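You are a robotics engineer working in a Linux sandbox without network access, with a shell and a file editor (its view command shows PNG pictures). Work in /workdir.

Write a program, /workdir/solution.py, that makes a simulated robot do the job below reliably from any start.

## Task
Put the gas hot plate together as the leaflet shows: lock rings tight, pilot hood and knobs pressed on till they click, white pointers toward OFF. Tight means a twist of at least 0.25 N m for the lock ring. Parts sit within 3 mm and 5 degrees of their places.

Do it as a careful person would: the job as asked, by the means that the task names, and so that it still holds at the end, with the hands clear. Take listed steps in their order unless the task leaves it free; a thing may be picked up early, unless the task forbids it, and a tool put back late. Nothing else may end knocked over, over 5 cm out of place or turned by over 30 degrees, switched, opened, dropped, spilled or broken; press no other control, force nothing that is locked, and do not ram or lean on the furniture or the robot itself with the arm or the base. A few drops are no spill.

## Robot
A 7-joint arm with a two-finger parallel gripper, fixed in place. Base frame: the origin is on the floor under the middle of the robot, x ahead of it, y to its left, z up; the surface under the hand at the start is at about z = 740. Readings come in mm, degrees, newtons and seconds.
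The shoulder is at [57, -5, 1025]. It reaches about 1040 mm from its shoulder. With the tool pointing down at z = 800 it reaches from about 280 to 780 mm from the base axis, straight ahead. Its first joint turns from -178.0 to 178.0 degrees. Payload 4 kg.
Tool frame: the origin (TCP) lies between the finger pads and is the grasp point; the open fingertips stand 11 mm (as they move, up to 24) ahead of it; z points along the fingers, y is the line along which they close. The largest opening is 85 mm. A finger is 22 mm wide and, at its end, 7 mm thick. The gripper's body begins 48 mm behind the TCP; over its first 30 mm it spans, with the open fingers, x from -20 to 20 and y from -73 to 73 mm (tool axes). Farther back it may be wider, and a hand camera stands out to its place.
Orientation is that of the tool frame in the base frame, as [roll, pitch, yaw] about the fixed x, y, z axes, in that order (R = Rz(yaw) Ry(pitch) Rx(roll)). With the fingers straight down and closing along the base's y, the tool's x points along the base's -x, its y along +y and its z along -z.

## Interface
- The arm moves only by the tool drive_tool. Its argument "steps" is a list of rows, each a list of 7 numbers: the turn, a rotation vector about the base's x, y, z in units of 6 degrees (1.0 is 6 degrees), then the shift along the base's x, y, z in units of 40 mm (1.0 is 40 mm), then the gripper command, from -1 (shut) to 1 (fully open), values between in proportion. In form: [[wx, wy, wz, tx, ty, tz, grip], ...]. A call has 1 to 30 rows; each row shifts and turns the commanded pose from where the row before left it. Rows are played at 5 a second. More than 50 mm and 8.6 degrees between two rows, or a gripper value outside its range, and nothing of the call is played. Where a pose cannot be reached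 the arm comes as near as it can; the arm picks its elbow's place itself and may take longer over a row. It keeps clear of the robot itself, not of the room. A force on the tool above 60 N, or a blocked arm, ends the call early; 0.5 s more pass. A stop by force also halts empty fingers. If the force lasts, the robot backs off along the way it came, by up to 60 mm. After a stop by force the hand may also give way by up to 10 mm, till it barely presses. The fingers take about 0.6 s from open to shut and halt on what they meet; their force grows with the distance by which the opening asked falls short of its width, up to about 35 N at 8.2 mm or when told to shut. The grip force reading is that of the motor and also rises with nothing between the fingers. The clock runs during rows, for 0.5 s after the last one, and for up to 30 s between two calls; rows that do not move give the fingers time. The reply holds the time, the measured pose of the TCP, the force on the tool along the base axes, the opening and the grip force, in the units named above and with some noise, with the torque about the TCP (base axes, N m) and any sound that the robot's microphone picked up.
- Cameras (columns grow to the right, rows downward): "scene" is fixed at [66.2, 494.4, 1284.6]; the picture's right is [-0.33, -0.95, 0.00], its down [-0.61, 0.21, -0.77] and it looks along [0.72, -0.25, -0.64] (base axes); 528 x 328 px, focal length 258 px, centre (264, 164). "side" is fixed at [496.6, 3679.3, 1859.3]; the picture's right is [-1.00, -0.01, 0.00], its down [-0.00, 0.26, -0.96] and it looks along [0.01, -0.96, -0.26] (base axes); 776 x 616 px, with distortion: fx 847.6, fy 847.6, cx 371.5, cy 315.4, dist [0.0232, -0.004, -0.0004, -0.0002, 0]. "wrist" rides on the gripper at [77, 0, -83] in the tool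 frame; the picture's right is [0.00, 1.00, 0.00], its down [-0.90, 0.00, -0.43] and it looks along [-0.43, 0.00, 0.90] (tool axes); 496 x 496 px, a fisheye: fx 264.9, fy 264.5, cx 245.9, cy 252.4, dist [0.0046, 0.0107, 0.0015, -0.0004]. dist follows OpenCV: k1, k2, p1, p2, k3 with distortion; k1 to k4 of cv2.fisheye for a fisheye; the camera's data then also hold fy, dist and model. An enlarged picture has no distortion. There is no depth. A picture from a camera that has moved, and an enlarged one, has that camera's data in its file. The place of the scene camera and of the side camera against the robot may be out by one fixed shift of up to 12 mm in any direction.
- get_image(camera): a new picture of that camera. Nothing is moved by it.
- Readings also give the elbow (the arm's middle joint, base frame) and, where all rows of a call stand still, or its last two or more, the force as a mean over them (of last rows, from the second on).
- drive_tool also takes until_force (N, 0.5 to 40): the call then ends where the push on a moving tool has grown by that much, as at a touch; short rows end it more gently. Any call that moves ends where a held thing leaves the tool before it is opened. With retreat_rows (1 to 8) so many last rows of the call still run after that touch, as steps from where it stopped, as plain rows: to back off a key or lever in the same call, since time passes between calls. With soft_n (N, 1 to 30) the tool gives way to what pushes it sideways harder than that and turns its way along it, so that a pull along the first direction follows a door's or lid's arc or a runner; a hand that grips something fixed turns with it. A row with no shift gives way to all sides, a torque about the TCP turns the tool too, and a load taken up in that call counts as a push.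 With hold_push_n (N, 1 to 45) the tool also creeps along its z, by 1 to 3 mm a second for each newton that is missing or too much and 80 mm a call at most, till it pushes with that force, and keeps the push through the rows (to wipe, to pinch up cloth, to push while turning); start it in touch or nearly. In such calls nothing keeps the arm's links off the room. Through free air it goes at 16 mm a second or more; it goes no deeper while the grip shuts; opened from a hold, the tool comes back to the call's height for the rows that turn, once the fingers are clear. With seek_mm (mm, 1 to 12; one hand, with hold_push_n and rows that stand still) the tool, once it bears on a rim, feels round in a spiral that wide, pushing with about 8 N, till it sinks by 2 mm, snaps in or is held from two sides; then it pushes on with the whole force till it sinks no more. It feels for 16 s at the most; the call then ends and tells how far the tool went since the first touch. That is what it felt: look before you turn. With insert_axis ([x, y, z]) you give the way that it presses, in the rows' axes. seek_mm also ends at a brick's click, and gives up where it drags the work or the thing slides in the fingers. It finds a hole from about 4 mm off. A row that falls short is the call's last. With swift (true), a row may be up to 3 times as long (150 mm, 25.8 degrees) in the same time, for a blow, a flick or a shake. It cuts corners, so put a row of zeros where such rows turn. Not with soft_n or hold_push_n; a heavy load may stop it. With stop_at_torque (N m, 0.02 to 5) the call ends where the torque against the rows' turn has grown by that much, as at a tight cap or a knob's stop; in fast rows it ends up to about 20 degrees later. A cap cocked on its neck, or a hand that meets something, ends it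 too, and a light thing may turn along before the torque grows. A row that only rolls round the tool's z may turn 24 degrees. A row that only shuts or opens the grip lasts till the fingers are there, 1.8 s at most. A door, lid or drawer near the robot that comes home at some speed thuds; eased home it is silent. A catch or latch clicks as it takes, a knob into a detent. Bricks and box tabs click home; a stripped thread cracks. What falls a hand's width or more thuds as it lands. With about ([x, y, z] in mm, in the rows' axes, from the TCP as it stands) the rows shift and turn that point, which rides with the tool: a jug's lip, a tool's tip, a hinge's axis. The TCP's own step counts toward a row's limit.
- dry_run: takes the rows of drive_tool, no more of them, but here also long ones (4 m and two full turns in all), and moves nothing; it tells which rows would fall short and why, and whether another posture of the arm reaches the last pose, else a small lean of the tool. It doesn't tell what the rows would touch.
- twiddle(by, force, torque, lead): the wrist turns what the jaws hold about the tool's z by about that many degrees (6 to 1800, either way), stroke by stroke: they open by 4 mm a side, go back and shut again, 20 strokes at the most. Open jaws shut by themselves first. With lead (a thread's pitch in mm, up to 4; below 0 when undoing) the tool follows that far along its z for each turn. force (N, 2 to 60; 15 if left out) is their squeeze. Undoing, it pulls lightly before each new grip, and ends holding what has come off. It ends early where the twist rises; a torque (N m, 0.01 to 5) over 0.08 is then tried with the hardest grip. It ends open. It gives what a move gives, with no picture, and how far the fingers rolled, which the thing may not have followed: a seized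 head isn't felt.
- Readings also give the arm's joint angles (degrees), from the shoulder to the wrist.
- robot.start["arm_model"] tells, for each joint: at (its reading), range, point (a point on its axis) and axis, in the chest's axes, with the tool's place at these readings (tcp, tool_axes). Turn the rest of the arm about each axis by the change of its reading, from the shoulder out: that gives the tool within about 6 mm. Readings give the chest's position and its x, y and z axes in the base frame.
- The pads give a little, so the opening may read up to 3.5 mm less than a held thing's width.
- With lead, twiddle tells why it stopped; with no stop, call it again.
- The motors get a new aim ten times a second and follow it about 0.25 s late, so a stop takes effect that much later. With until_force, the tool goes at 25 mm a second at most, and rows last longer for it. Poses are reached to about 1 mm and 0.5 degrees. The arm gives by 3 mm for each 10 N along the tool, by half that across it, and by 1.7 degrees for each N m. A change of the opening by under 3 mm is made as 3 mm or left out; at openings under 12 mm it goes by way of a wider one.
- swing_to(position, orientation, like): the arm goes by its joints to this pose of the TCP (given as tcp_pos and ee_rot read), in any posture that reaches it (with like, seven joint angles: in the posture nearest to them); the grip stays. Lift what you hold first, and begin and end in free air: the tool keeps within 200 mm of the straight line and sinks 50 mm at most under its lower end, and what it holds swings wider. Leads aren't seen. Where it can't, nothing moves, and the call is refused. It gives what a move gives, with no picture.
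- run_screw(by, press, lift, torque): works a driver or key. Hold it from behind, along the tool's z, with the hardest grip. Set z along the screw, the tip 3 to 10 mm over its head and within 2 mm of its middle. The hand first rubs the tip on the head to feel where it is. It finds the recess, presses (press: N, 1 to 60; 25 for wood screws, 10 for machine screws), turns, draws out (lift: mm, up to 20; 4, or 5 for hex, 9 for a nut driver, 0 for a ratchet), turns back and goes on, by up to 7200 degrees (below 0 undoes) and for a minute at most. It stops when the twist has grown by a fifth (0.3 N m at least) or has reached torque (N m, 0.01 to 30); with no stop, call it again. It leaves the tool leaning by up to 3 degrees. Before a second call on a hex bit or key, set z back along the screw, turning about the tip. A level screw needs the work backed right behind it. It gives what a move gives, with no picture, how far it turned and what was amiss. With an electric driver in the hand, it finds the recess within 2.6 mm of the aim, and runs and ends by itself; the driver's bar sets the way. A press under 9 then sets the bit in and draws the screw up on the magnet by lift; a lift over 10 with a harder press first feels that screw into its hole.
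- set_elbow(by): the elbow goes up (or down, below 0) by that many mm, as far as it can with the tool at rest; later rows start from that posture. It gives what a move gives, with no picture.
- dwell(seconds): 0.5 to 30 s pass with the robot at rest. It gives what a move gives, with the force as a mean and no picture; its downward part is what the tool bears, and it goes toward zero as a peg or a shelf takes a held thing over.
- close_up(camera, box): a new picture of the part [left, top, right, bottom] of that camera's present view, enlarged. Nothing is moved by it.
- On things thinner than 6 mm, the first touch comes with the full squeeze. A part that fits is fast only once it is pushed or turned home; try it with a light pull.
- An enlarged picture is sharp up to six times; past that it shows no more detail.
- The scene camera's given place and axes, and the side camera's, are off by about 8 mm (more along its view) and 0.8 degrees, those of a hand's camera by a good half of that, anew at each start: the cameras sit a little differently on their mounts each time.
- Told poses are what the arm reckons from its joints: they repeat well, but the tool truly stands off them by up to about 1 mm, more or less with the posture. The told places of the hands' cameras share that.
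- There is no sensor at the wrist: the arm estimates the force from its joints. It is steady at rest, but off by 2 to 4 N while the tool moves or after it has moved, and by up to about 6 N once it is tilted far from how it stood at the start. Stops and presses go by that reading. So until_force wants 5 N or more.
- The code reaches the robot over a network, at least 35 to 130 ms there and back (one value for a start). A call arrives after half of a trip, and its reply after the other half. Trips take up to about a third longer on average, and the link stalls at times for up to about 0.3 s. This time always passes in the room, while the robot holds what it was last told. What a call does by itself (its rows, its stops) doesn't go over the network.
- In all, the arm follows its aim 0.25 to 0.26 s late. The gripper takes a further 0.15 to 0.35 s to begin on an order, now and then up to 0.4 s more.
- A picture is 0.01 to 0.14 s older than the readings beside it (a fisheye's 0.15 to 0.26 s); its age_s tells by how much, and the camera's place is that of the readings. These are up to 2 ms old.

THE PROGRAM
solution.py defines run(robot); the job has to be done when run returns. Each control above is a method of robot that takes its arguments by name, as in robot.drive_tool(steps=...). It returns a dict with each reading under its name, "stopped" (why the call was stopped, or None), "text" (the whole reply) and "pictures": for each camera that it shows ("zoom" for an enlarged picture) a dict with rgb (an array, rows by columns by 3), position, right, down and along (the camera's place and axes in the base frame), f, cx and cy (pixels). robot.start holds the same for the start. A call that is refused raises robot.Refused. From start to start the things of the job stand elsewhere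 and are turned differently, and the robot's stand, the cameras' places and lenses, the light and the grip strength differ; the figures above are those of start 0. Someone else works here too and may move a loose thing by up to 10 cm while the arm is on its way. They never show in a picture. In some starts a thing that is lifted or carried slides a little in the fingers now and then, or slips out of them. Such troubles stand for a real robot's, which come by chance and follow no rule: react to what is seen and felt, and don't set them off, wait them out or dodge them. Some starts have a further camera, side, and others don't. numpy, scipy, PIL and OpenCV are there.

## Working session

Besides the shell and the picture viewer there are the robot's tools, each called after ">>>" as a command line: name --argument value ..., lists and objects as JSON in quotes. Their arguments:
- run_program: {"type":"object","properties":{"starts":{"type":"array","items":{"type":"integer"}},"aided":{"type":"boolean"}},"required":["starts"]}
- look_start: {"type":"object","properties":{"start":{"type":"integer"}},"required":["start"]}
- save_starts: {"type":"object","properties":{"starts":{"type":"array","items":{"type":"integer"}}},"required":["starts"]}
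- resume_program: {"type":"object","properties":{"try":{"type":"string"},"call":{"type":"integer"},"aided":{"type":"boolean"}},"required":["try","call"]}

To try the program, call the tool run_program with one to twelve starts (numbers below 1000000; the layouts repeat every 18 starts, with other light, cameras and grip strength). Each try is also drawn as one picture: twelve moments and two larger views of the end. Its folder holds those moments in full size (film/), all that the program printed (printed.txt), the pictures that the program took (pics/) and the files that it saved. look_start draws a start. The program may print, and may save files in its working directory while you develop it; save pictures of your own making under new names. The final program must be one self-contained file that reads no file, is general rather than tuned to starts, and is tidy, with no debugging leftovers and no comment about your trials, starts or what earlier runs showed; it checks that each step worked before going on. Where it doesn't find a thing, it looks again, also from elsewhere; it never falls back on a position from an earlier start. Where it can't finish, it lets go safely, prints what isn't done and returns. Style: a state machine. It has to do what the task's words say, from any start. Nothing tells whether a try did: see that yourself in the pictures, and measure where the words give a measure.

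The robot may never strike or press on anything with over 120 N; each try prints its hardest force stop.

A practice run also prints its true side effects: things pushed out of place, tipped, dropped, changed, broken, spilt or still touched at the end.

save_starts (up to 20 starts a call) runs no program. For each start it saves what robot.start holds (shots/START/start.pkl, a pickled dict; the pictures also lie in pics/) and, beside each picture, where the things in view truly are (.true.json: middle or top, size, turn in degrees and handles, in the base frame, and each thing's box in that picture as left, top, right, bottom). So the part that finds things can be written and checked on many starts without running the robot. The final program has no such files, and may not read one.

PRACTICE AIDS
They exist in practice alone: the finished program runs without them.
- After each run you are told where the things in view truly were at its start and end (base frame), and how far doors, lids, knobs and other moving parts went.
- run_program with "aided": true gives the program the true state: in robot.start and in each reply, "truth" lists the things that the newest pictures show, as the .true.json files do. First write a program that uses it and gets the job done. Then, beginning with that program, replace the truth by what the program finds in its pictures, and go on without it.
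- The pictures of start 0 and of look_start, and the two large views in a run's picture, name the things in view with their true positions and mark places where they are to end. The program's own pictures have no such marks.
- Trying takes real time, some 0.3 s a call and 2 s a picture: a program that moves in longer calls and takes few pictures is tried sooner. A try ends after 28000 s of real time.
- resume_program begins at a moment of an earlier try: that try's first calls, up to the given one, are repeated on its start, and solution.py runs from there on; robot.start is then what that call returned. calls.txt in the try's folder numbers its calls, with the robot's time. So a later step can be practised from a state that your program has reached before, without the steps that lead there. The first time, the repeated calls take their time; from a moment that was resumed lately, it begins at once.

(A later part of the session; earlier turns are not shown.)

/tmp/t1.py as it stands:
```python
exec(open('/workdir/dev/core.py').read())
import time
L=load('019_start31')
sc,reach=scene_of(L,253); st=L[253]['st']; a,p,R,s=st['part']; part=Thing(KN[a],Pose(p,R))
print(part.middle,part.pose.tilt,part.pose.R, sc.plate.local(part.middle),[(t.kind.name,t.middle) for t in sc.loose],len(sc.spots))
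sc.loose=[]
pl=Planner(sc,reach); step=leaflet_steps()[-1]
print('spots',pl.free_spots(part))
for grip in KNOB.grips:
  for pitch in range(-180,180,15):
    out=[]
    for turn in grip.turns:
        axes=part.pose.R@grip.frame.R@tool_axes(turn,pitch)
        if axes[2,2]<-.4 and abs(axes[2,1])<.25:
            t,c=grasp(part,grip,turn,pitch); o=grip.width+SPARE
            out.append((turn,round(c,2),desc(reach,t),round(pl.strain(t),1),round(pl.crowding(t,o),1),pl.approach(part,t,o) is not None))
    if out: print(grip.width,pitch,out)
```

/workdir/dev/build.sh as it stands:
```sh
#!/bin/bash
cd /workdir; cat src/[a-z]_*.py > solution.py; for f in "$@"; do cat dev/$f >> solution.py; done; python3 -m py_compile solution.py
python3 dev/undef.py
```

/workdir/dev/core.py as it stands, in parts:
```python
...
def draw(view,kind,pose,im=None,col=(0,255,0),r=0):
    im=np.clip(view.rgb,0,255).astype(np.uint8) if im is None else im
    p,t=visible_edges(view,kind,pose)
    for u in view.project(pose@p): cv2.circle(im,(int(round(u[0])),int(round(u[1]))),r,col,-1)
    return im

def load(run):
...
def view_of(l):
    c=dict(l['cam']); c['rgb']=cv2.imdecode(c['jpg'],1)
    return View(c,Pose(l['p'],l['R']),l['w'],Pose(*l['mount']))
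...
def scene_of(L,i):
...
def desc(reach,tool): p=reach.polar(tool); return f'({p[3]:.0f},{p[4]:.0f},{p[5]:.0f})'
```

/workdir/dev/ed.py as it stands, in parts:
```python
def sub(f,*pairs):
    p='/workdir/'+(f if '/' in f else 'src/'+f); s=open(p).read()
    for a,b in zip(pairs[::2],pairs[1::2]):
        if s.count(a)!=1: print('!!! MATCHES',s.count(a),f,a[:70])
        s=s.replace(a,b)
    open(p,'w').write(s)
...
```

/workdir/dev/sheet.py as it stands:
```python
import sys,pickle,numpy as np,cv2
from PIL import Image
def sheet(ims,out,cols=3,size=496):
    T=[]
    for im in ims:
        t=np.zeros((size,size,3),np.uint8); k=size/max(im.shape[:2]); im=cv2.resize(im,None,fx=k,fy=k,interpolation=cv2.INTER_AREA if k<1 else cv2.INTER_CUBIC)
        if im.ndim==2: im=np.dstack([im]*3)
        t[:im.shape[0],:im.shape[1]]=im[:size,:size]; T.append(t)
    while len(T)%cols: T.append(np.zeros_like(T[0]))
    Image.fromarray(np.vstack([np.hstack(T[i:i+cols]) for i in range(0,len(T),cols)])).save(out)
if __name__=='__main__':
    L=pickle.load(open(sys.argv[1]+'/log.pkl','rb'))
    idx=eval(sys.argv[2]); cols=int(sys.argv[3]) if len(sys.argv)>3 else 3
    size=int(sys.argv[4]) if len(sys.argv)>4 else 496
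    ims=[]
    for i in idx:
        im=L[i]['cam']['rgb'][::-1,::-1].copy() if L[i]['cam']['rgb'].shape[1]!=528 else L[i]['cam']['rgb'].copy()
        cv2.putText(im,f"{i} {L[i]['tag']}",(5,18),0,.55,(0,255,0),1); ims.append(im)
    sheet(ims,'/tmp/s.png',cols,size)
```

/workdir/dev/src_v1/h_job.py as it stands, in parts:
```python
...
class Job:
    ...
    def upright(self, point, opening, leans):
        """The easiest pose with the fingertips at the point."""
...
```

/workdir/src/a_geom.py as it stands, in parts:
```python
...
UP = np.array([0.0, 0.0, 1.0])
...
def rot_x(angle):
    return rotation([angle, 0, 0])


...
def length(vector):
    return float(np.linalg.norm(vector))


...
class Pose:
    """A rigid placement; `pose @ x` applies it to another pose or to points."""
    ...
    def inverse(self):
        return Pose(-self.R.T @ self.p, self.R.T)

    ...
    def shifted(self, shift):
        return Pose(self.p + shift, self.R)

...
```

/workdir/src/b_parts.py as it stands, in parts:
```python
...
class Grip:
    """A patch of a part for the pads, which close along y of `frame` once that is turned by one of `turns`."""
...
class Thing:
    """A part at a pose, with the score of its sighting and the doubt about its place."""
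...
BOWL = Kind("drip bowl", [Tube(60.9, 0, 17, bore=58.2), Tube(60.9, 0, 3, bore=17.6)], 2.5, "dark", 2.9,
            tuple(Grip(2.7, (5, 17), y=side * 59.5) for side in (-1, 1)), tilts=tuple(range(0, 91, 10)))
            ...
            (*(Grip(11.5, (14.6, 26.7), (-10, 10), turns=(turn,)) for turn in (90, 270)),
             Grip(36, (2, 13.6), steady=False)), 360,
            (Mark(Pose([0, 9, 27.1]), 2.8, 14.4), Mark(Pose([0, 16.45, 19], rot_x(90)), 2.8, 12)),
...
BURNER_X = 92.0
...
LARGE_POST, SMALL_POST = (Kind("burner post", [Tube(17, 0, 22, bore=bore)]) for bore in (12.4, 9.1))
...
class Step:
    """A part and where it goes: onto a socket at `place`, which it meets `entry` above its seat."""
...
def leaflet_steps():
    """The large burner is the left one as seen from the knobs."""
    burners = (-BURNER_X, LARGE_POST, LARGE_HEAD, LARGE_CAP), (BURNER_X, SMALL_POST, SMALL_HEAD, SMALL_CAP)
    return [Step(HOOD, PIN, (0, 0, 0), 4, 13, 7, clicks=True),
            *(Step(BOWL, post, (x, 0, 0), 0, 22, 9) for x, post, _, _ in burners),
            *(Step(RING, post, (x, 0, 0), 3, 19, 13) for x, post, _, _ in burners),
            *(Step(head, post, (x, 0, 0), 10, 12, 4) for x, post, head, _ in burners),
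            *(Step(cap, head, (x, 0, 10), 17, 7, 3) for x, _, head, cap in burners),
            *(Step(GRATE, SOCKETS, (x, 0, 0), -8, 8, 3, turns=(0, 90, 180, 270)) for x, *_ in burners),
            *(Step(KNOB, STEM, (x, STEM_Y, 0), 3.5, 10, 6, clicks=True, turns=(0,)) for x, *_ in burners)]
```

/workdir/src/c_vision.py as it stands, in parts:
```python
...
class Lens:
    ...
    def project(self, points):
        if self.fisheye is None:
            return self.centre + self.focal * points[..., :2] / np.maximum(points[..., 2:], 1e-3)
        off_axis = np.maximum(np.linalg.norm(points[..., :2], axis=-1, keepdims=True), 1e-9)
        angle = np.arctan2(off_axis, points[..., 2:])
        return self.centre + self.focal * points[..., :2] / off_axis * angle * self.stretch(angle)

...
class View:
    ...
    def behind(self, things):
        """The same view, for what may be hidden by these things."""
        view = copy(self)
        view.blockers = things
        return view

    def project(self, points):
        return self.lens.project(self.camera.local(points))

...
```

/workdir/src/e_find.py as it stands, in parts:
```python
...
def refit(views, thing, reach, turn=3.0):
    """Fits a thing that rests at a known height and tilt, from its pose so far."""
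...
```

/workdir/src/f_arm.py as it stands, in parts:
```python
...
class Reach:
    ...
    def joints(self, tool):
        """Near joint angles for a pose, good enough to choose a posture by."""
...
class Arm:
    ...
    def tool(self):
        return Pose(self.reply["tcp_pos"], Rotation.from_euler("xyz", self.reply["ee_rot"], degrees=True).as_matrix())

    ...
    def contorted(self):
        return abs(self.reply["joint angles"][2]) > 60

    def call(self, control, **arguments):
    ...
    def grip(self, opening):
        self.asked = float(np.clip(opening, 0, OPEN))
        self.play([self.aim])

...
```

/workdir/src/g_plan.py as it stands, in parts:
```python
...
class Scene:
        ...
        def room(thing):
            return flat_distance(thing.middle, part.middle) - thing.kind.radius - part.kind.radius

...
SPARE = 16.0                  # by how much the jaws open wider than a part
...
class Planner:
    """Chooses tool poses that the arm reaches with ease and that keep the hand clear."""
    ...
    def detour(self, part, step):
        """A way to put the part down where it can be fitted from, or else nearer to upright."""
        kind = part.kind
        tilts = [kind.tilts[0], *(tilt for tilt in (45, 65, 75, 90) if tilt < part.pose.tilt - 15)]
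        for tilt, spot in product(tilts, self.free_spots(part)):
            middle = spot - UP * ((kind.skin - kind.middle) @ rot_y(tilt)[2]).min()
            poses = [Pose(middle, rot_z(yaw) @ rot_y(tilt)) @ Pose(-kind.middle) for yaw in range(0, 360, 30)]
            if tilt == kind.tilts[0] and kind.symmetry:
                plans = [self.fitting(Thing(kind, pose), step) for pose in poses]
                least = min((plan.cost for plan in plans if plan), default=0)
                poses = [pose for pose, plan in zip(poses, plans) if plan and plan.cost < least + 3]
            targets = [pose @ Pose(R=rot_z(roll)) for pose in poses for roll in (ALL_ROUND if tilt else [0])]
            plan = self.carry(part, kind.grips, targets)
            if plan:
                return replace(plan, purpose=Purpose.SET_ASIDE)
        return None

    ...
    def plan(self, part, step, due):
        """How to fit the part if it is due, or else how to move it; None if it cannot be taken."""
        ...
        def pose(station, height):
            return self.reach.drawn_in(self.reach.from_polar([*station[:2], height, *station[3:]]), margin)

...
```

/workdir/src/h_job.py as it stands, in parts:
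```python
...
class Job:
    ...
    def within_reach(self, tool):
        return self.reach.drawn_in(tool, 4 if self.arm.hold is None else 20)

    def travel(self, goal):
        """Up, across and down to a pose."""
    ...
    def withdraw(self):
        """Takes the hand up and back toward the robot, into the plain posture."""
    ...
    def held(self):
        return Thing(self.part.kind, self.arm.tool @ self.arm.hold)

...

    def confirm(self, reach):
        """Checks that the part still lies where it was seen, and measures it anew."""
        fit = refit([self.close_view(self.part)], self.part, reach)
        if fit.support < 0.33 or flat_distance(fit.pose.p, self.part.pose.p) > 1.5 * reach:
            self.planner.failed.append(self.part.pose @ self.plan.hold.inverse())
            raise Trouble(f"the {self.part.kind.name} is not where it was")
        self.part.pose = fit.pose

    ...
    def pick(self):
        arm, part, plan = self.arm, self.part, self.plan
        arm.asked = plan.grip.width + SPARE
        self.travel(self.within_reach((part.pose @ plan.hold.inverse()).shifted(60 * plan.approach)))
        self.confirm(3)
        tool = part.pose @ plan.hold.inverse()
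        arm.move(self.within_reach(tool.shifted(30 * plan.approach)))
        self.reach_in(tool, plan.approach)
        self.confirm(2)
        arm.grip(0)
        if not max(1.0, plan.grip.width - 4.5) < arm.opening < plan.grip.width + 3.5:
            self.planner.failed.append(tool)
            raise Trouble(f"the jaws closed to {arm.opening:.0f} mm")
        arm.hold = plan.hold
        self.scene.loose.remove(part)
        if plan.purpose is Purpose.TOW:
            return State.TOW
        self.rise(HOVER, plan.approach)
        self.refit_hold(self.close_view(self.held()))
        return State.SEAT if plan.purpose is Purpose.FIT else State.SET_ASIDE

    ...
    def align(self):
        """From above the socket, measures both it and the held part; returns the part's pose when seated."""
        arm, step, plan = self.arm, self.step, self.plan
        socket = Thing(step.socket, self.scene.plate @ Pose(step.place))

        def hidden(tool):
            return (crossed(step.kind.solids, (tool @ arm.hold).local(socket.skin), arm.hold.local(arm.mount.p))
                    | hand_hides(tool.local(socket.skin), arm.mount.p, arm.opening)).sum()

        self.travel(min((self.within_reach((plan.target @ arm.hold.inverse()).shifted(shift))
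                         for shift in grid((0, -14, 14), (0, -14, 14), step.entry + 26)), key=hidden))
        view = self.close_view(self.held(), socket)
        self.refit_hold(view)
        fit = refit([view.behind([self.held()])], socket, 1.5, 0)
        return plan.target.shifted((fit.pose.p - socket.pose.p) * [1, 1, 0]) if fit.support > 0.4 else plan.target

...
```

```bash
cd /workdir/dev; cp /tmp/t1.py t1.py; python3 t1.py | cut -c1-260
```

```text
[609.79  64.9  758.06] 89.89238072217606 [[-0.64  0.11  0.76]
 [-0.75  0.13 -0.65]
 [-0.17 -0.98  0.  ]] [ 187.52 -178.05  -52.29] [('gas knob', array([609.79,  64.9 , 758.06]))] 16
spots [array([595.75,   8.81, 740.35]), array([576.34,  49.16, 740.35]), array([570.43,  65.95, 740.35]), array([627.51,  14.45, 740.35]), array([538.34,  76.16, 740.35]), array([538.67,  60.32, 740.35]), array([652.82, -42.69, 740.35]), array([519.26, 100.66,
11.5 30 [(90, np.float64(0.52), '(35,50,-23)', inf, inf, False)]
11.5 45 [(90, np.float64(0.44), '(30,35,-26)', inf, inf, False)]
11.5 60 [(90, np.float64(0.53), '(24,20,-30)', np.float64(3.1), inf, False)]
11.5 75 [(90, np.float64(0.68), '(17,6,-35)', np.float64(1.1), inf, False)]
11.5 90 [(90, np.float64(0.9), '(7,-7,-42)', np.float64(0.3), inf, False)]
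11.5 105 [(90, np.float64(1.0), '(-5,-17,-51)', np.float64(0.9), inf, False)]
11.5 120 [(90, np.float64(0.97), '(-21,-24,-61)', np.float64(3.1), inf, False)]
11.5 135 [(90, np.float64(0.93), '(-38,-25,-71)', np.float64(7.1), inf, False)]
11.5 150 [(90, np.float64(0.91), '(-56,-22,-80)', np.float64(13.0), inf, False)]
11.5 -150 [(270, np.float64(0.91), '(-56,-22,100)', np.float64(13.4), inf, False)]
11.5 -135 [(270, np.float64(0.93), '(-38,-25,109)', np.float64(7.9), inf, False)]
11.5 -120 [(270, np.float64(0.97), '(-21,-24,119)', np.float64(4.4), inf, False)]
11.5 -105 [(270, np.float64(1.0), '(-5,-17,129)', np.float64(2.8), inf, False)]
11.5 -90 [(270, np.float64(0.9), '(7,-7,138)', np.float64(2.8), inf, False)]
11.5 -75 [(270, np.float64(0.68), '(17,6,145)', np.float64(4.1), inf, False)]
11.5 -60 [(270, np.float64(0.53), '(24,20,150)', np.float64(6.5), inf, False)]
11.5 -45 [(270, np.float64(0.44), '(30,35,154)', inf, inf, False)]
11.5 -30 [(270, np.float64(0.52), '(35,50,157)', inf, np.float64(2.5), True)]
36 -150 [(255, np.float64(1.0), '(-59,-11,106)', np.float64(13.8), inf, False), (270, np.float64(1.0), '(-57,-21,99)', np.float64(13.4), inf, False)]
36 -135 [(255, np.float64(1.0), '(-44,-11,111)', np.float64(8.3), inf, False), (270, np.float64(1.0), '(-39,-24,108)', np.float64(7.9), inf, False)]
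36 -120 [(255, np.float64(1.0), '(-29,-9,118)', np.float64(4.6), inf, False), (270, np.float64(1.0), '(-21,-23,118)', np.float64(4.3), inf, False)]
36 -105 [(255, np.float64(1.0), '(-15,-4,124)', np.float64(2.5), inf, False), (270, np.float64(1.0), '(-6,-17,128)', np.float64(2.7), inf, False)]
36 -90 [(255, np.float64(0.92), '(-3,4,131)', np.float64(2.1), inf, False), (270, np.float64(0.92), '(7,-7,137)', np.float64(2.7), inf, False)]
36 -75 [(255, np.float64(0.85), '(7,14,136)', np.float64(3.0), inf, False), (270, np.float64(0.85), '(17,6,144)', np.float64(4.1), inf, False)]
36 -60 [(255, np.float64(0.89), '(15,26,140)', np.float64(5.2), inf, False), (270, np.float64(0.89), '(24,20,149)', np.float64(6.5), inf, False)]
36 -45 [(255, np.float64(0.87), '(22,39,143)', inf, inf, False), (270, np.float64(0.87), '(30,35,153)', np.float64(11.8), inf, False)]
36 -30 [(255, np.float64(0.76), '(30,52,145)', inf, inf, False), (270, np.float64(0.8), '(35,49,156)', inf, inf, False)]
36 30 [(75, np.float64(0.76), '(30,52,-35)', inf, inf, False), (90, np.float64(0.8), '(35,49,-24)', inf, inf, False)]
36 45 [(75, np.float64(0.87), '(22,39,-37)', inf, inf, False), (90, np.float64(0.87), '(30,35,-27)', np.float64(8.0), inf, False)]
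36 60 [(75, np.float64(0.89), '(15,26,-40)', np.float64(2.6), inf, False), (90, np.float64(0.89), '(24,20,-31)', np.float64(3.1), inf, False)]
36 75 [(75, np.float64(0.85), '(7,14,-44)', np.float64(0.7), inf, False), (90, np.float64(0.85), '(17,6,-36)', np.float64(1.1), inf, False)]
36 90 [(75, np.float64(0.92), '(-3,4,-49)', np.float64(0.1), inf, False), (90, np.float64(0.92), '(7,-7,-43)', np.float64(0.3), inf, False)]
36 105 [(75, np.float64(1.0), '(-15,-4,-56)', np.float64(1.0), inf, False), (90, np.float64(1.0), '(-6,-17,-52)', np.float64(0.9), inf, False)]
36 120 [(75, np.float64(1.0), '(-29,-9,-62)', np.float64(3.4), inf, False), (90, np.float64(1.0), '(-21,-23,-62)', np.float64(3.1), inf, False)]
36 135 [(75, np.float64(1.0), '(-44,-11,-69)', np.float64(7.4), inf, False), (90, np.float64(1.0), '(-39,-24,-72)', np.float64(7.2), inf, False)]
36 150 [(75, np.float64(1.0), '(-59,-11,-74)', np.float64(13.2), inf, False), (90, np.float64(1.0), '(-57,-21,-81)', np.float64(13.1), inf, False)]
```

```bash
cd /workdir/dev; grep -h " post s\| pin s\| stem s\| holes s" ../runs/01[5-9]*/out.txt | awk '{print $3, substr($4,2)}' | python3 -c "
import sys,collections,numpy as np
d=collections.defaultdict(list)
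for l in sys.stdin:
    a,b=l.split(); d[a].append(float(b))
for k,v in d.items(): print(k,len(v),np.sort(v)[:14],np.median(v))
"; cat > t1.py <<'E'
exec(open('/workdir/dev/core.py').read())
L=load('019_start19'); ims=[]
for i in 90,107:
    sc,reach=scene_of(L,i); st=L[i]['st']; v=view_of(L[i]); held=Thing(BOWL,v.tool@Pose(*st['hold']))
    sock=Thing(SMALL_POST,sc.plate@Pose([BURNER_X,0,0])); v=v.behind([held])
    for r in 1.5,3:
        f=refit([v],sock,r,0); print(i,r,f.support,f.pose.p-sock.pose.p)
    im=draw(v,SMALL_POST,sock.pose); im=draw(v,SMALL_POST,f.pose,im,(255,0,0)); u=v.project(sock.middle).astype(int)
    ims.append(cv2.resize(im[u[1]-80:u[1]+80,u[0]-80:u[0]+80],None,fx=3,fy=3))
sheet(ims,'/tmp/s.png',2,480)
E
python3 t1.py
```

```text
pin 13 [0.26 0.32 0.36 0.41 0.41 0.44 0.71 0.73 0.76 0.77 0.78 0.83 0.84] 0.71
post 73 [0.17 0.19 0.29 0.44 0.53 0.54 0.6  0.6  0.6  0.62 0.62 0.63 0.65 0.66] 0.8
holes 14 [0.84 0.91 1.   1.   1.   1.   1.   1.   1.   1.   1.   1.   1.   1.  ] 1.0
stem 8 [0.27 0.33 0.49 0.68 0.75 0.77 0.84 0.86] 0.7150000000000001
90 1.5 0.19847744850930052 [-0.14 -0.15  0.  ]
90 3 0.9618918059290842 [-2.6   0.4   0.01]
107 1.5 0.9693461930490984 [-2.21  0.55  0.03]
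107 3 0.9700201071673438 [-2.26  0.59  0.01]
```

View /tmp/s.png

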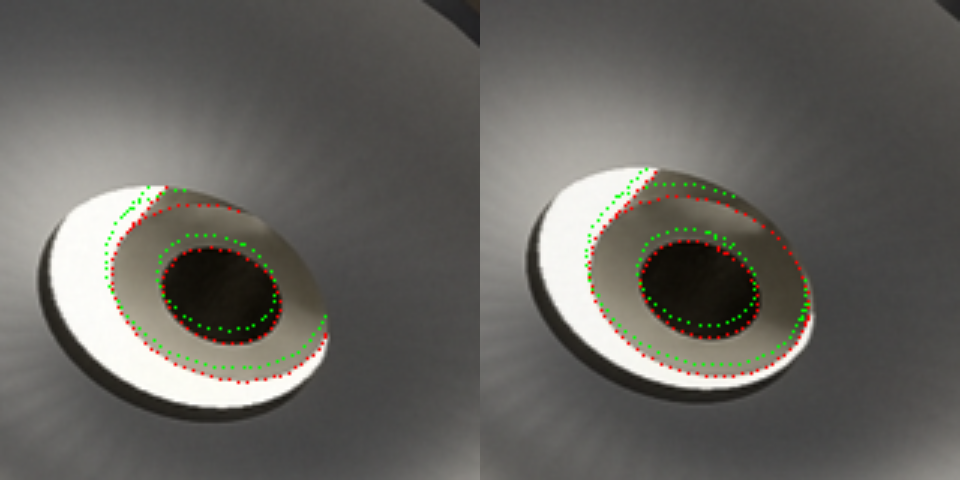

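```bash
cd /workdir/dev; cat > tsock.py <<'E'
exec(open('/workdir/dev/core.py').read())
steps=leaflet_steps(); ims=[]
for d in sorted(glob.glob('/workdir/runs/01[4-9]_*')):
    try: L=load(d)
    except FileNotFoundError: continue
    for l in L:
        st=l.get('st')
        if not(l['tag'].startswith('seat') and st and st['hold'] and st['left']): continue
        step=steps[13-st['left']]; v=view_of(l); held=Thing(step.kind,v.tool@Pose(*st['hold']))
        sock=Thing(step.socket,Pose(*st['plate'])@Pose(step.place)); v=v.behind([held])
        fs=[refit([v],sock,r,0) for r in (1.5,3)]
        if fs[0].support<.6 or length(fs[0].pose.p-fs[1].pose.p)>.5:
            print(d[-11:],l['i'],step.socket.name,*[f'{f.support:.2f} {(f.pose.p-sock.pose.p)[:2]}' for f in fs])
            f=max(fs,key=lambda f:f.support)
            if f.support<.6:
                im=draw(v,step.socket,f.pose); u=np.clip(v.project(sock.middle).astype(int),70,420); im=cv2.resize(im[u[1]-70:u[1]+70,u[0]-70:u[0]+70],(280,280)); cv2.putText(im,f"{d[-11:]} {l['i']}",(5,15),0,.5,(0,255,0),1); ims.append(im)
sheet(ims[:15],'/tmp/s.png',5,280)
E
python3 tsock.py
```

```text
017_start24 76 burner post 0.60 [-1.01 -0.44] 0.59 [-1.02 -0.44]
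018_start20 309 burner post 0.29 [0.29 0.07] 0.71 [-1.68 -1.21]
018_start27 286 burner post 0.17 [ 0.17 -0.06] 0.22 [0.77 1.23]
018_start27 287 burner post 0.44 [0.   0.09] 0.44 [0.01 0.09]
018_start27 288 burner post 0.53 [ 0.26 -0.16] 0.53 [ 0.27 -0.17]
018_start27 323 large burner head 0.04 [-0.07 -0.08] 0.04 [-0.09 -0.07]
018_start27 324 large burner head 0.25 [ 0.94 -0.18] 0.75 [ 2.18 -0.9 ]
018_start27 325 large burner head 0.45 [1.35 0.26] 0.74 [ 2.   -0.73]
018_start27 326 large burner head 0.47 [1.3  0.57] 0.69 [ 1.97 -0.51]
018_start27 339 large burner head 0.11 [-0.02 -0.37] 0.29 [-0.25 -2.11]
018_start27 340 large burner head 0.31 [-0.12 -0.93] 0.49 [ 1.1  -2.48]
018_start27 341 large burner head 0.32 [-0.23 -1.11] 0.52 [ 0.84 -2.54]
018_start27 342 large burner head 0.34 [-0.17 -0.83] 0.49 [ 0.81 -2.19]
018_start27 349 large burner head 0.31 [-0.41 -0.85] 0.60 [ 0.75 -2.27]
018_start27 350 large burner head 0.32 [-0.22 -0.82] 0.61 [ 0.83 -2.19]
018_start27 351 large burner head 0.34 [-0.22 -1.13] 0.64 [ 0.74 -2.41]
019_start19 90 burner post 0.20 [-0.14 -0.15] 0.96 [-2.6  0.4]
019_start19 152 burner post 0.54 [-1.15  0.09] 0.56 [-1.15  0.09]
019_start19 320 valve stem 0.33 [-0.37  0.33] 0.82 [-1.67  1.73]
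019_start19 321 valve stem 0.27 [-0.19  0.4 ] 0.79 [-1.22  1.48]
019_start22 238 valve stem 0.23 [-0.5  -0.03] 0.72 [-1.36 -0.91]
```

View /tmp/s.png

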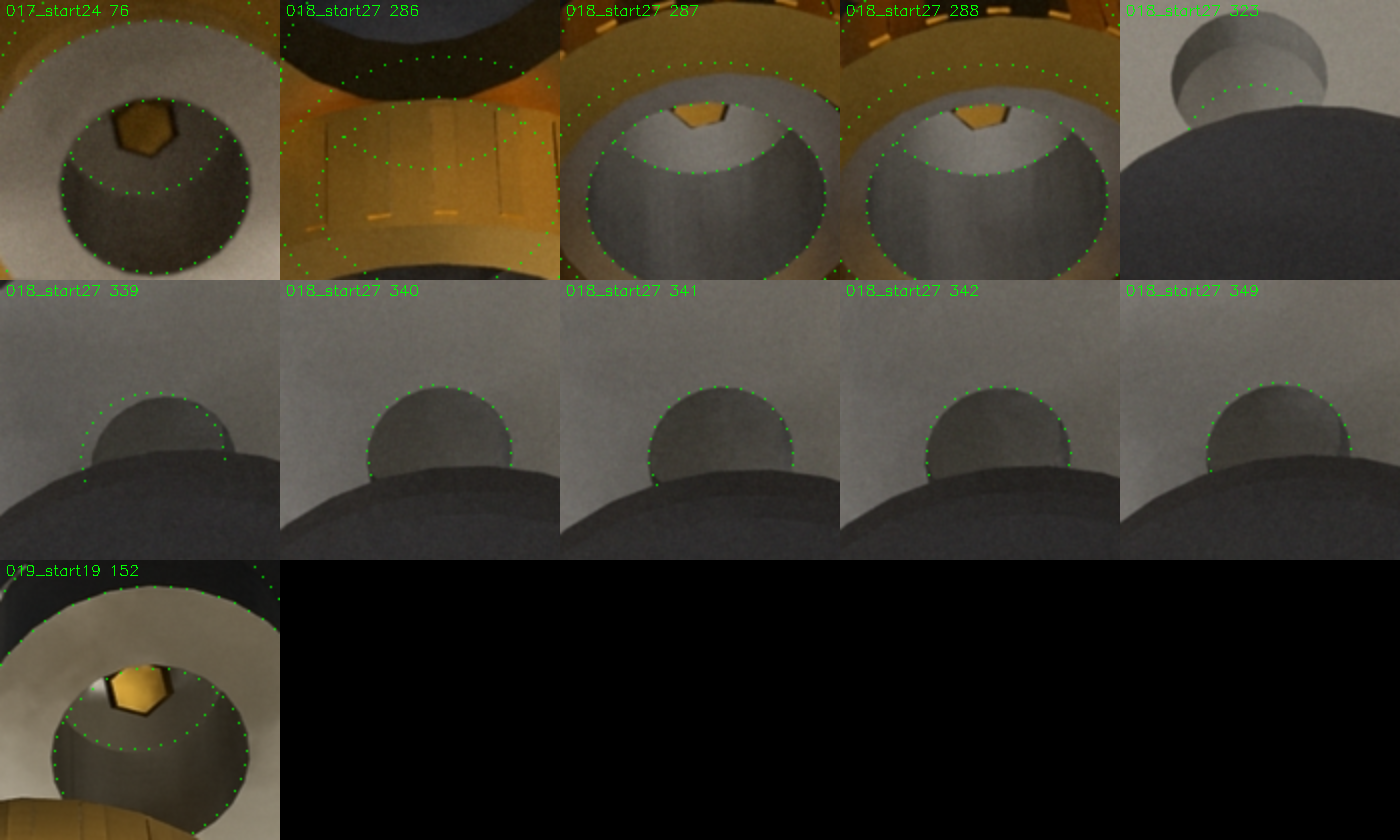

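```bash
cd /workdir/dev; cat ed.py; python3 - <<'E'
from ed import *
sub('h_job.py','''        fit = refit([view.behind([self.held()])], socket, 1.5, 0)
''','''        fit = max((refit([view.behind([self.held()])], socket, reach, 0) for reach in (1.5, 3)),
                  key=lambda fit: fit.support)
''')
sub('h_job.py','def confirm(self, reach):','def confirm(self, reach, support):')
sub('h_job.py','fit.support < 0.33 or','fit.support < support or')
sub('h_job.py','self.confirm(3)','self.confirm(3, 0.33)')
sub('h_job.py','self.confirm(2)','self.confirm(2, 0.2)')
sub('h_job.py','''        arm.asked = plan.grip.width + SPARE
        self.travel(self.within_reach((part.pose @ plan.hold.inverse()).shifted(60 * plan.approach)))
''','''        above = self.within_reach((part.pose @ plan.hold.inverse()).shifted(60 * plan.approach))
        if arm.contorted and self.reach.joints(above)[5] < 10:
            self.withdraw()
        arm.asked = plan.grip.width + SPARE
        self.travel(above)
''')
sub('f_arm.py','''        return abs(self.reply["joint angles"][2]) > 60
''','''        """Whether the upper arm or the forearm is twisted far from the plain posture."""
        return max(abs(self.reply["joint angles"][index]) for index in (2, 4)) > 50
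''')
sub('b_parts.py','''             Grip(36, (2, 13.6), steady=False)), 360,''','''             Grip(36, (2, 13.6), steady=False),
             Grip(27, (-12, 12), (-5, 5), turns=(0, 180), steady=False, frame=Pose(13.5 * UP, rot_x(90)))), 360,''')
sub('g_plan.py','''        """A way to put the part down where it can be fitted from, or else nearer to upright."""
        kind = part.kind
        tilts = [kind.tilts[0], *(tilt for tilt in (45, 65, 75, 90) if tilt < part.pose.tilt - 15)]
''','''        """A way to put the part down where it can be fitted from, or else more upright, or else with more room."""
        kind = part.kind
        tilts = [kind.tilts[0], *(tilt for tilt in (45, 65, 75, 90) if tilt < part.pose.tilt - 15), part.pose.tilt]
''')
E
cat > t1.py <<'E'
exec(open('/workdir/dev/core.py').read())
import time
L=load('019_start31')
sc,reach=scene_of(L,253); st=L[253]['st']; a,p,R,s=st['part']; part=Thing(KN[a],Pose(p,R))
sc.loose=[part]
pl=Planner(sc,reach); step=leaflet_steps()[-1]; t=time.time()
p=pl.plan(part,step,True); print(time.time()-t,p and (p.purpose,p.cost,p.grip.width,p.target.tilt,p.target.p,desc(reach,part.pose@p.hold.inverse()),desc(reach,p.target@p.hold.inverse())))
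E
python3 t1.py
```

```text
def sub(f,*pairs):
    p='/workdir/'+(f if '/' in f else 'src/'+f); s=open(p).read()
    for a,b in zip(pairs[::2],pairs[1::2]):
        if s.count(a)!=1: print('!!! MATCHES',s.count(a),f,a[:70])
        s=s.replace(a,b)
    open(p,'w').write(s)
def cut(f,start,end,new):
    p='/workdir/'+(f if '/' in f else 'src/'+f); s=open(p).read(); a=s.index(start); b=s.index(end,a+1) if end else len(s)
    open(p,'w').write(s[:a]+new+s[b:])
15.63682222366333 (<Purpose.SET_ASIDE: 2>, np.float64(2.575657671447209), 27, 89.89238072217606, array([595.75,  22.31, 758.35]), '(3,-4,45)', '(-0,5,-1)')
```

```bash
cd /workdir; python3 - <<'E'
import glob,re,collections,numpy as np
d=collections.defaultdict(list)
for f in sorted(glob.glob('runs/01[2-9]*/out.txt')):
    cur=None;last=None
    for l in open(f):
        if l.startswith('SEAT'): cur=l.split('#')[0].split()[-1]; last=None
        elif l[0].isupper():
            if cur and last is not None and l.split()[0] in('CHECK','TIGHTEN','PRESS'): d[cur].append(last)
            cur=None
        m=re.search(r'above seat (\S+)',l)
        if cur and m: last=float(m[1])
for k,v in d.items(): print(k,np.sort(v))
E
```

```text
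hood [0.9 1.  1.  1.  1.1 1.1 1.2 1.4 1.4 1.5 1.5 1.5 1.6 1.7 1.7 1.8 2.7 6. ]
bowl [-2.6  0.6  0.9  0.9  0.9  0.9  0.9  1.   1.   1.   1.   1.   1.2  1.2
  1.3  1.3  1.3  1.4  1.4  1.5  1.6  1.6  1.6  1.7  1.7  1.7  1.7  1.8
  2.1  2.2  2.4  2.8  3.9  7.9]
ring [-2.8  4.4  4.6  4.6  4.6  4.7  4.7  4.7  4.7  4.7  4.7  4.7  4.8  4.8
  4.8  4.8  4.8  4.9  4.9  4.9  4.9  4.9  5.   5.   5.   5.   5.   5.
  5.1  5.3  9.8]
head [-0.3 -0.1 -0.1 -0.1  0.   0.   0.   0.   0.   0.   0.1  0.1  0.1  0.1
  0.1  0.1  0.1  0.2  0.2  0.2  0.2  0.2  0.3  0.3  0.3  0.3  0.3  0.3
  0.4  0.5  2.9  3.7]
cap [-1.9 -1.8 -1.7 -1.6 -1.5 -1.5 -1.4 -1.4 -1.4 -1.4 -1.4 -1.4 -1.3 -1.3
 -1.3 -1.2 -1.2 -1.2 -1.2 -1.1 -1.  -1.  -1.  -0.9 -0.8 -0.6 -0.3  3. ]
grate [-1.3 -1.1 -1.  -1.  -0.9 -0.9 -0.9 -0.9 -0.9 -0.8 -0.7 -0.7 -0.7 -0.7
 -0.7 -0.7 -0.6 -0.6 -0.6 -0.6 -0.6 -0.6 -0.5 -0.4 -0.4  0.5]
knob [0.1 0.2 0.2 0.3 0.4 0.4 0.4 0.4 0.5 0.6 0.7 0.7 1.1 1.2 1.2 1.3 1.7 1.8
 6. ]
```

```bash
cd /workdir; python3 - <<'E'
import sys; sys.path.insert(0,'dev')
from ed import *
sub('b_parts.py','Step(BOWL, post, (x, 0, 0), 0, 22, 9)','Step(BOWL, post, (x, 0, 0), 0, 22, 5.5)')
E
dev/build.sh dbg.py; ls runs/019_start19; cat dev/summ.py
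```

```text
calls.txt
film
film.png
log.pkl
out.txt
pics
printed.txt
solution.py
trace.txt
import sys,glob,re
for d in sorted(glob.glob('/workdir/runs/'+sys.argv[1]+'*')):
    L=open(d+'/out.txt').read().split('\n'); print('==',d.split('/')[-1],[l for l in L if l.startswith('FINISH')][-1:] )
    st=''; pecks=[]; n=0
    for l in L:
        if re.match('[A-Z]',l):
            if st.startswith('SEAT'): pecks.append(st.split('#')[0].split()[-1][:2]+str(n))
            st=l; n=0
            if l.startswith(('PRESS','SET_ASIDE','Traceback')) or (l.startswith('SURVEY') and 'hood' not in l): print('  ',l)
        elif 'feel' in l: n+=1
        elif 'TROUBLE' in l: print('  ',st.split(' t=')[0],'|',l.split('|')[0].split('; the comm')[0][11:130])
        elif 'heard' in l and 'snap' not in l: print('  ',st.split(' t=')[0],l.strip()[:130])
        elif 'pic' in l:
            m=re.search(r' s(\d\.\d+)',l); e=re.search(r'err \[(.*?)\]',l)
            if float(m.group(1))<float(sys.argv[2] if len(sys.argv)>2 else .45) or (e and max(abs(float(x)) for x in e.group(1).split())>2.6): print('  ',st.split(' ')[0],re.sub(r'\s+',' ',l)[:150])
        elif 'Error' in l: print(l)
    print('   pecks',' '.join(pecks))
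```

>>> run_program --starts '[47,48,50,53,45,42]'

```text
start 47: the program ran to its end; ended at 910 s after 526 calls; force stops 0; side effects: none; picture: runs/020_start47/film.png
truly, at the start (base frame, mm): gas hot plate middle [660.0, 40.0, 786.0], turned -90.0 degrees; drip bowl middle [524.0, 367.0, 748.0], turned 28.0 degrees; large burner head middle [443.0, -380.0, 752.0], turned 32.0 degrees; large burner cap middle [474.0, 128.0, 747.0], turned 4.0 degrees; pan grate middle [754.0, 337.0, 771.0], turned 6.0 degrees; drip bowl middle [608.0, -451.0, 748.0], turned -129.0 degrees; small burner head middle [452.0, 227.0, 752.0], turned -99.0 degrees; small burner cap middle [480.0, 15.0, 747.0], turned -3.0 degrees; pan grate middle [670.0, -247.0, 771.0], turned -87.0 degrees; lock ring middle [482.0, 533.0, 746.0], turned -83.0 degrees; gas knob middle [690.0, 549.0, 753.0], turned -139.0 degrees; lock ring middle [503.0, -272.0, 746.0], turned -106.0 degrees; gas knob middle [457.0, -113.0, 753.0], turned -63.0 degrees; pilot hood middle [537.0, -172.0, 749.0], turned -50.0 degrees
truly, at the end (base frame, mm): gas hot plate middle [660.0, 40.0, 786.0], turned -90.0 degrees; drip bowl middle [679.0, 132.0, 818.0], turned 0.0 degrees; large burner head middle [678.0, 133.0, 832.0], turned 92.0 degrees; large burner cap middle [679.0, 133.0, 844.0], turned 4.0 degrees; pan grate middle [678.0, 132.0, 833.0], turned 0.0 degrees; drip bowl middle [679.0, -52.0, 818.0], turned -84.0 degrees; small burner head middle [678.0, -52.0, 832.0], turned -129.0 degrees; small burner cap middle [678.0, -52.0, 844.0], turned -18.0 degrees; pan grate middle [678.0, -52.0, 833.0], turned -90.0 degrees; lock ring middle [678.0, -52.0, 819.0], turned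 -145.0 degrees; gas knob middle [566.0, -51.0, 827.0], turned -90.0 degrees; lock ring middle [678.0, 132.0, 819.0], turned -78.0 degrees; gas knob middle [566.0, 133.0, 827.0], turned -90.0 degrees; pilot hood middle [678.0, 40.0, 825.0], turned -162.0 degrees
PICK: the small burner cap is not where it was
The hot plate is put together.

start 48: the program ran to its end; ended at 850 s after 485 calls; force stops 0; side effects: none; picture: runs/020_start48/film.png
truly, at the start (base frame, mm): gas hot plate middle [608.0, -65.0, 786.0], turned -97.0 degrees; drip bowl middle [449.0, 238.0, 748.0], turned -90.0 degrees; large burner head middle [392.0, -181.0, 752.0], turned -107.0 degrees; large burner cap middle [392.0, 11.0, 747.0], turned -177.0 degrees; pan grate middle [682.0, 260.0, 771.0], turned 146.0 degrees; drip bowl middle [471.0, -345.0, 748.0], turned -95.0 degrees; small burner head middle [367.0, 112.0, 752.0], turned 7.0 degrees; small burner cap middle [407.0, -95.0, 747.0], turned 118.0 degrees; pan grate middle [740.0, -380.0, 771.0], turned -118.0 degrees; lock ring middle [649.0, 483.0, 746.0], turned 38.0 degrees; gas knob middle [417.0, 365.0, 753.0], turned 20.0 degrees; lock ring middle [412.0, -539.0, 746.0], turned -110.0 degrees; gas knob middle [575.0, -490.0, 753.0], turned 155.0 degrees; pilot hood middle [426.0, 136.0, 749.0], turned -104.0 degrees
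truly, at the end (base frame, mm): gas hot plate middle [608.0, -65.0, 786.0], turned -97.0 degrees; drip bowl middle [615.0, -159.0, 818.0], turned -113.0 degrees; large burner head middle [637.0, 24.0, 832.0], turned -68.0 degrees; large burner cap middle [637.0, 25.0, 844.0], turned -168.0 degrees; pan grate middle [637.0, 25.0, 833.0], turned 83.0 degrees; drip bowl middle [637.0, 24.0, 818.0], turned -26.0 degrees; small burner head middle [615.0, -158.0, 832.0], turned -30.0 degrees; small burner cap middle [615.0, -158.0, 844.0], turned 111.0 degrees; pan grate middle [615.0, -159.0, 833.0], turned -97.0 degrees; lock ring middle [637.0, 24.0, 819.0], turned -18.0 degrees; gas knob middle [525.0, 37.0, 827.0], turned -97.0 degrees; lock ring middle [614.0, -159.0, 819.0], turned -86.0 degrees; gas knob middle [503.0, -145.0, 827.0], turned -97.0 degrees; pilot hood middle [625.0, -67.0, 825.0], turned 171.0 degrees
The hot plate is put together.

start 50: the program ran to its end; ended at 916 s after 511 calls; force stops 0; side effects: none; picture: runs/020_start50/film.png
truly, at the start (base frame, mm): gas hot plate middle [611.0, -52.0, 786.0], turned -89.0 degrees; drip bowl middle [418.0, 257.0, 748.0], turned -88.0 degrees; large burner head middle [401.0, -181.0, 752.0], turned -81.0 degrees; large burner cap middle [402.0, 64.0, 747.0], turned -41.0 degrees; pan grate middle [666.0, 234.0, 771.0], turned 167.0 degrees; drip bowl middle [443.0, -339.0, 748.0], turned -95.0 degrees; small burner head middle [529.0, 250.0, 752.0], turned -140.0 degrees; small burner cap middle [439.0, -52.0, 747.0], turned -31.0 degrees; pan grate middle [670.0, -351.0, 771.0], turned 154.0 degrees; lock ring middle [508.0, 383.0, 746.0], turned -65.0 degrees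; gas knob middle [428.0, 421.0, 753.0], turned 68.0 degrees; lock ring middle [484.0, -457.0, 746.0], turned -110.0 degrees; gas knob middle [401.0, -468.0, 753.0], turned 154.0 degrees; pilot hood middle [522.0, 168.0, 749.0], turned 136.0 degrees
truly, at the end (base frame, mm): gas hot plate middle [611.0, -52.0, 786.0], turned -89.0 degrees; drip bowl middle [629.0, -144.0, 818.0], turned -132.0 degrees; large burner head middle [629.0, 39.0, 832.0], turned -50.0 degrees; large burner cap middle [629.0, 40.0, 844.0], turned -56.0 degrees; pan grate middle [631.0, -143.0, 833.0], turned -180.0 degrees; drip bowl middle [628.0, 40.0, 818.0], turned -19.0 degrees; small burner head middle [631.0, -144.0, 832.0], turned -154.0 degrees; small burner cap middle [631.0, -144.0, 844.0], turned -45.0 degrees; pan grate middle [629.0, 40.0, 833.0], turned -180.0 degrees; lock ring middle [628.0, 40.0, 819.0], turned -125.0 degrees; gas knob middle [516.0, 39.0, 827.0], turned -90.0 degrees; lock ring middle [630.0, -144.0, 819.0], turned -100.0 degrees; gas knob middle [518.0, -145.0, 827.0], turned -90.0 degrees; pilot hood middle [629.0, -52.0, 825.0], turned 150.0 degrees
The hot plate is put together.

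start 53: the program ran to its end; ended at 959 s after 515 calls; force stops 0; side effects: none; picture: runs/020_start53/film.png
truly, at the start (base frame, mm): gas hot plate middle [706.0, 105.0, 786.0], turned -92.0 degrees; drip bowl middle [579.0, 406.0, 748.0], turned -95.0 degrees; large burner head middle [631.0, -290.0, 752.0], turned 85.0 degrees; large burner cap middle [518.0, 150.0, 747.0], turned 48.0 degrees; pan grate middle [775.0, 424.0, 771.0], turned -37.0 degrees; drip bowl middle [615.0, -168.0, 748.0], turned -104.0 degrees; small burner head middle [507.0, 262.0, 752.0], turned 58.0 degrees; small burner cap middle [519.0, -20.0, 747.0], turned 179.0 degrees; pan grate middle [788.0, -307.0, 771.0], turned -91.0 degrees; lock ring middle [698.0, 577.0, 746.0], turned 170.0 degrees; gas knob middle [498.0, 522.0, 753.0], turned -175.0 degrees; lock ring middle [529.0, -303.0, 746.0], turned -175.0 degrees; gas knob middle [760.0, -122.0, 753.0], turned -81.0 degrees; pilot hood middle [483.0, 359.0, 749.0], turned -134.0 degrees
truly, at the end (base frame, mm): gas hot plate middle [706.0, 105.0, 786.0], turned -92.0 degrees; drip bowl middle [727.0, 197.0, 818.0], turned -112.0 degrees; large burner head middle [727.0, 197.0, 832.0], turned 124.0 degrees; large burner cap middle [727.0, 197.0, 844.0], turned 46.0 degrees; pan grate middle [722.0, 14.0, 833.0], turned -92.0 degrees; drip bowl middle [721.0, 13.0, 818.0], turned -77.0 degrees; small burner head middle [721.0, 13.0, 832.0], turned 27.0 degrees; small burner cap middle [722.0, 14.0, 844.0], turned 177.0 degrees; pan grate middle [726.0, 197.0, 833.0], turned -92.0 degrees; lock ring middle [726.0, 197.0, 819.0], turned 137.0 degrees; gas knob middle [609.0, 16.0, 827.0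], turned -92.0 degrees; lock ring middle [721.0, 13.0, 819.0], turned -160.0 degrees; gas knob middle [614.0, 200.0, 827.0], turned -91.0 degrees; pilot hood middle [724.0, 105.0, 825.0], turned -168.0 degrees
The hot plate is put together.

start 45: the program ran to its end; ended at 951 s after 506 calls; force stops 0; side effects: none; picture: runs/020_start45/film.png
truly, at the start (base frame, mm): gas hot plate middle [715.0, 115.0, 786.0], turned -96.0 degrees; drip bowl middle [652.0, 457.0, 748.0], turned -84.0 degrees; large burner head middle [490.0, -323.0, 752.0], turned 132.0 degrees; large burner cap middle [505.0, 158.0, 747.0], turned 41.0 degrees; pan grate middle [863.0, 490.0, 771.0], turned 82.0 degrees; drip bowl middle [539.0, -156.0, 748.0], turned -89.0 degrees; small burner head middle [500.0, 282.0, 752.0], turned -146.0 degrees; small burner cap middle [509.0, 28.0, 747.0], turned 95.0 degrees; pan grate middle [794.0, -265.0, 771.0], turned -176.0 degrees; lock ring middle [542.0, 510.0, 746.0], turned 81.0 degrees; gas knob middle [553.0, 609.0, 753.0], turned -5.0 degrees; lock ring middle [671.0, -397.0, 746.0], turned -170.0 degrees; gas knob middle [632.0, -311.0, 753.0], turned -104.0 degrees; pilot hood middle [713.0, -111.0, 749.0], turned -2.0 degrees
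truly, at the end (base frame, mm): gas hot plate middle [715.0, 115.0, 786.0], turned -96.0 degrees; drip bowl middle [743.0, 205.0, 818.0], turned -137.0 degrees; large burner head middle [744.0, 204.0, 832.0], turned -174.0 degrees; large burner cap middle [745.0, 204.0, 844.0], turned 38.0 degrees; pan grate middle [723.0, 20.0, 833.0], turned 84.0 degrees; drip bowl middle [723.0, 21.0, 818.0], turned -64.0 degrees; small burner head middle [723.0, 22.0, 832.0], turned -167.0 degrees; small burner cap middle [724.0, 22.0, 844.0], turned 103.0 degrees; pan grate middle [743.0, 203.0, 833.0], turned 173.0 degrees; lock ring middle [743.0, 204.0, 819.0], turned 43.0 degrees; gas knob middle [632.0, 217.0, 827.0], turned -96.0 degrees; lock ring middle [723.0, 21.0, 819.0], turned -177.0 degrees; gas knob middle [611.0, 34.0, 827.0], turned -96.0 degrees; pilot hood middle [733.0, 113.0, 825.0], turned -153.0 degrees
The hot plate is put together.

start 42: the program ran to its end; ended at 1015 s after 571 calls; force stops 0; side effects: none; picture: runs/020_start42/film.png
truly, at the start (base frame, mm): gas hot plate middle [733.0, -36.0, 786.0], turned -85.0 degrees; drip bowl middle [563.0, 239.0, 748.0], turned -93.0 degrees; large burner head middle [542.0, -227.0, 752.0], turned -90.0 degrees; large burner cap middle [533.0, 63.0, 747.0], turned 134.0 degrees; pan grate middle [841.0, 271.0, 771.0], turned 22.0 degrees; drip bowl middle [552.0, -366.0, 748.0], turned -94.0 degrees; small burner head middle [515.0, 369.0, 752.0], turned 35.0 degrees; small burner cap middle [490.0, -105.0, 747.0], turned -74.0 degrees; pan grate middle [766.0, -365.0, 771.0], turned -89.0 degrees; lock ring middle [566.0, 469.0, 746.0], turned 60.0 degrees; gas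 knob middle [667.0, 312.0, 753.0], turned 101.0 degrees; lock ring middle [711.0, -497.0, 746.0], turned -13.0 degrees; gas knob middle [552.0, -507.0, 753.0], turned -108.0 degrees; pilot hood middle [484.0, -38.0, 749.0], turned -3.0 degrees
truly, at the end (base frame, mm): gas hot plate middle [733.0, -35.0, 786.0], turned -86.0 degrees; drip bowl middle [745.0, 57.0, 818.0], turned -104.0 degrees; large burner head middle [744.0, 58.0, 832.0], turned -55.0 degrees; large burner cap middle [744.0, 58.0, 844.0], turned 123.0 degrees; pan grate middle [758.0, -126.0, 833.0], turned 4.0 degrees; drip bowl middle [758.0, -127.0, 818.0], turned -91.0 degrees; small burner head middle [758.0, -126.0, 832.0], turned -21.0 degrees; small burner cap middle [759.0, -125.0, 844.0], turned -69.0 degrees; pan grate middle [743.0, 58.0, 833.0], turned -85.0 degrees; lock ring middle [744.0, 58.0, 819.0], turned 4.0 degrees; gas knob middle [632.0, 49.0, 827.0], turned -85.0 degrees; lock ring middle [759.0, -126.0, 819.0], turned -99.0 degrees; gas knob middle [647.0, -135.0, 827.0], turned -85.0 degrees; pilot hood middle [751.0, -34.0, 825.0], turned 168.0 degrees
PICK: the part has slipped from the fingers
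The hot plate is put together.
```

```bash
cd /workdir; python3 dev/summ.py 020; for d in runs/020_*; do echo $d snaps $(grep -c snap $d/out.txt) torque $(grep -c "rose to the torque" $d/out.txt); done; grep -h twiddle runs/020_start42/out.txt | cut -c1-330; grep -h snap runs/020_start42/out.txt | cut -c1-200
```

```text
== 020_start42 ['FINISH  #569 t=1010.2']
   SET_ASIDE pilot hood #72 t=117.6
   PICK pilot hood #82 | the part has slipped from the fingers 
   SET_ASIDE pilot hood #118 t=199.0
   SET_ASIDE gas knob #493 t=907.1
   pecks ho1 bo1 bo1 ri1 ri1 he1 he1 ca1 ca1 gr1 gr1 kn1 kn1
== 020_start45 ['FINISH  #504 t=946.2']
   SET_ASIDE pilot hood #63 t=108.8
   pecks ho1 bo1 bo1 ri1 ri1 he1 he1 ca1 ca1 gr1 gr1 kn1 kn1
== 020_start47 ['FINISH  #524 t=906.8']
   SET_ASIDE pilot hood #57 t=96.2
   PICK  pic 84 cap s0.00 d [ 0. -0. -0.] turn [ 0. 0. -0.] tilt 0.0 
   PICK small burner cap #326 | the small burner cap is not where it was 
   SET_ASIDE gas knob #482 t=847.8
   pecks ho1 bo1 bo1 ri1 ri1 he1 he1 ca1 ca1 gr1 gr1 kn1 kn1
== 020_start48 ['FINISH  #483 t=846.1']
   PICK  pic 34 bowl s0.38 d [-0.3 -0.2 0. ] turn [ 0. 0. -0.] tilt 0.0 
   pecks ho2 bo1 bo1 ri1 ri1 he1 he1 ca1 ca1 gr1 gr1 kn1 kn1
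== 020_start50 ['FINISH  #509 t=912.1']
   SET_ASIDE pilot hood #72 t=123.0
   PRESS pilot hood #112 t=182.3
   PICK  pic 33 bowl s0.43 d [ 0.3 -0.2 0. ] turn [ 0. 0. -0.] tilt 0.0 
   pecks ho1 bo1 bo1 ri1 ri4 he1 he1 ca1 ca1 gr1 gr1 kn1 kn1
== 020_start53 ['FINISH  #513 t=954.3']
   SEAT  pic 22 pin s0.25 d [-0.4 0.8 -0. ] turn [-0. 0. 0.] tilt 0.0 
   PRESS pilot hood #92 t=144.3
   SET_ASIDE gas knob #443 t=849.7
   pecks ho2 bo1 bo1 ri1 ri1 he1 he1 ca1 ca1 gr1 gr1 kn1 kn1
runs/020_start42 snaps 3 torque 2
runs/020_start45 snaps 3 torque 2
runs/020_start47 snaps 3 torque 2
runs/020_start48 snaps 3 torque 2
runs/020_start50 snaps 3 torque 2
runs/020_start53 snaps 3 torque 2
      #253 twiddle [744.2, 57.7, 838.8] F [1.5, 0.8, -0.5] w 69.8 fingers rolled: 720.0 strokes: 6
      #254 twiddle [743.9, 57.6, 836.6] F [1.2, -0.4, -0.3] w 69.8 fingers rolled: 363.0 strokes: 5 stopped: the twist at the wrist rose to the torque asked for
      #290 twiddle [758.4, -125.6, 839.0] F [0.2, -1.0, 0.2] w 71.4 fingers rolled: 720.0 strokes: 6
      #291 twiddle [758.8, -126.0, 838.4] F [0.7, -0.6, 1.3] w 72.2 fingers rolled: 429.0 strokes: 5 stopped: the twist at the wrist rose to the torque asked for
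      #155 drive_tool [733.8, -36.0, 835.7] F [-9.6, -1.2, 18.0] w 17.2 heard: snap
      #527 drive_tool [633.7, 48.8, 851.7] F [-5.1, -3.7, 20.1] w 12.1 heard: snap
      #562 drive_tool [643.3, -134.9, 852.6] F [-4.3, -0.2, 17.9] w 12.1 heard: snap
```

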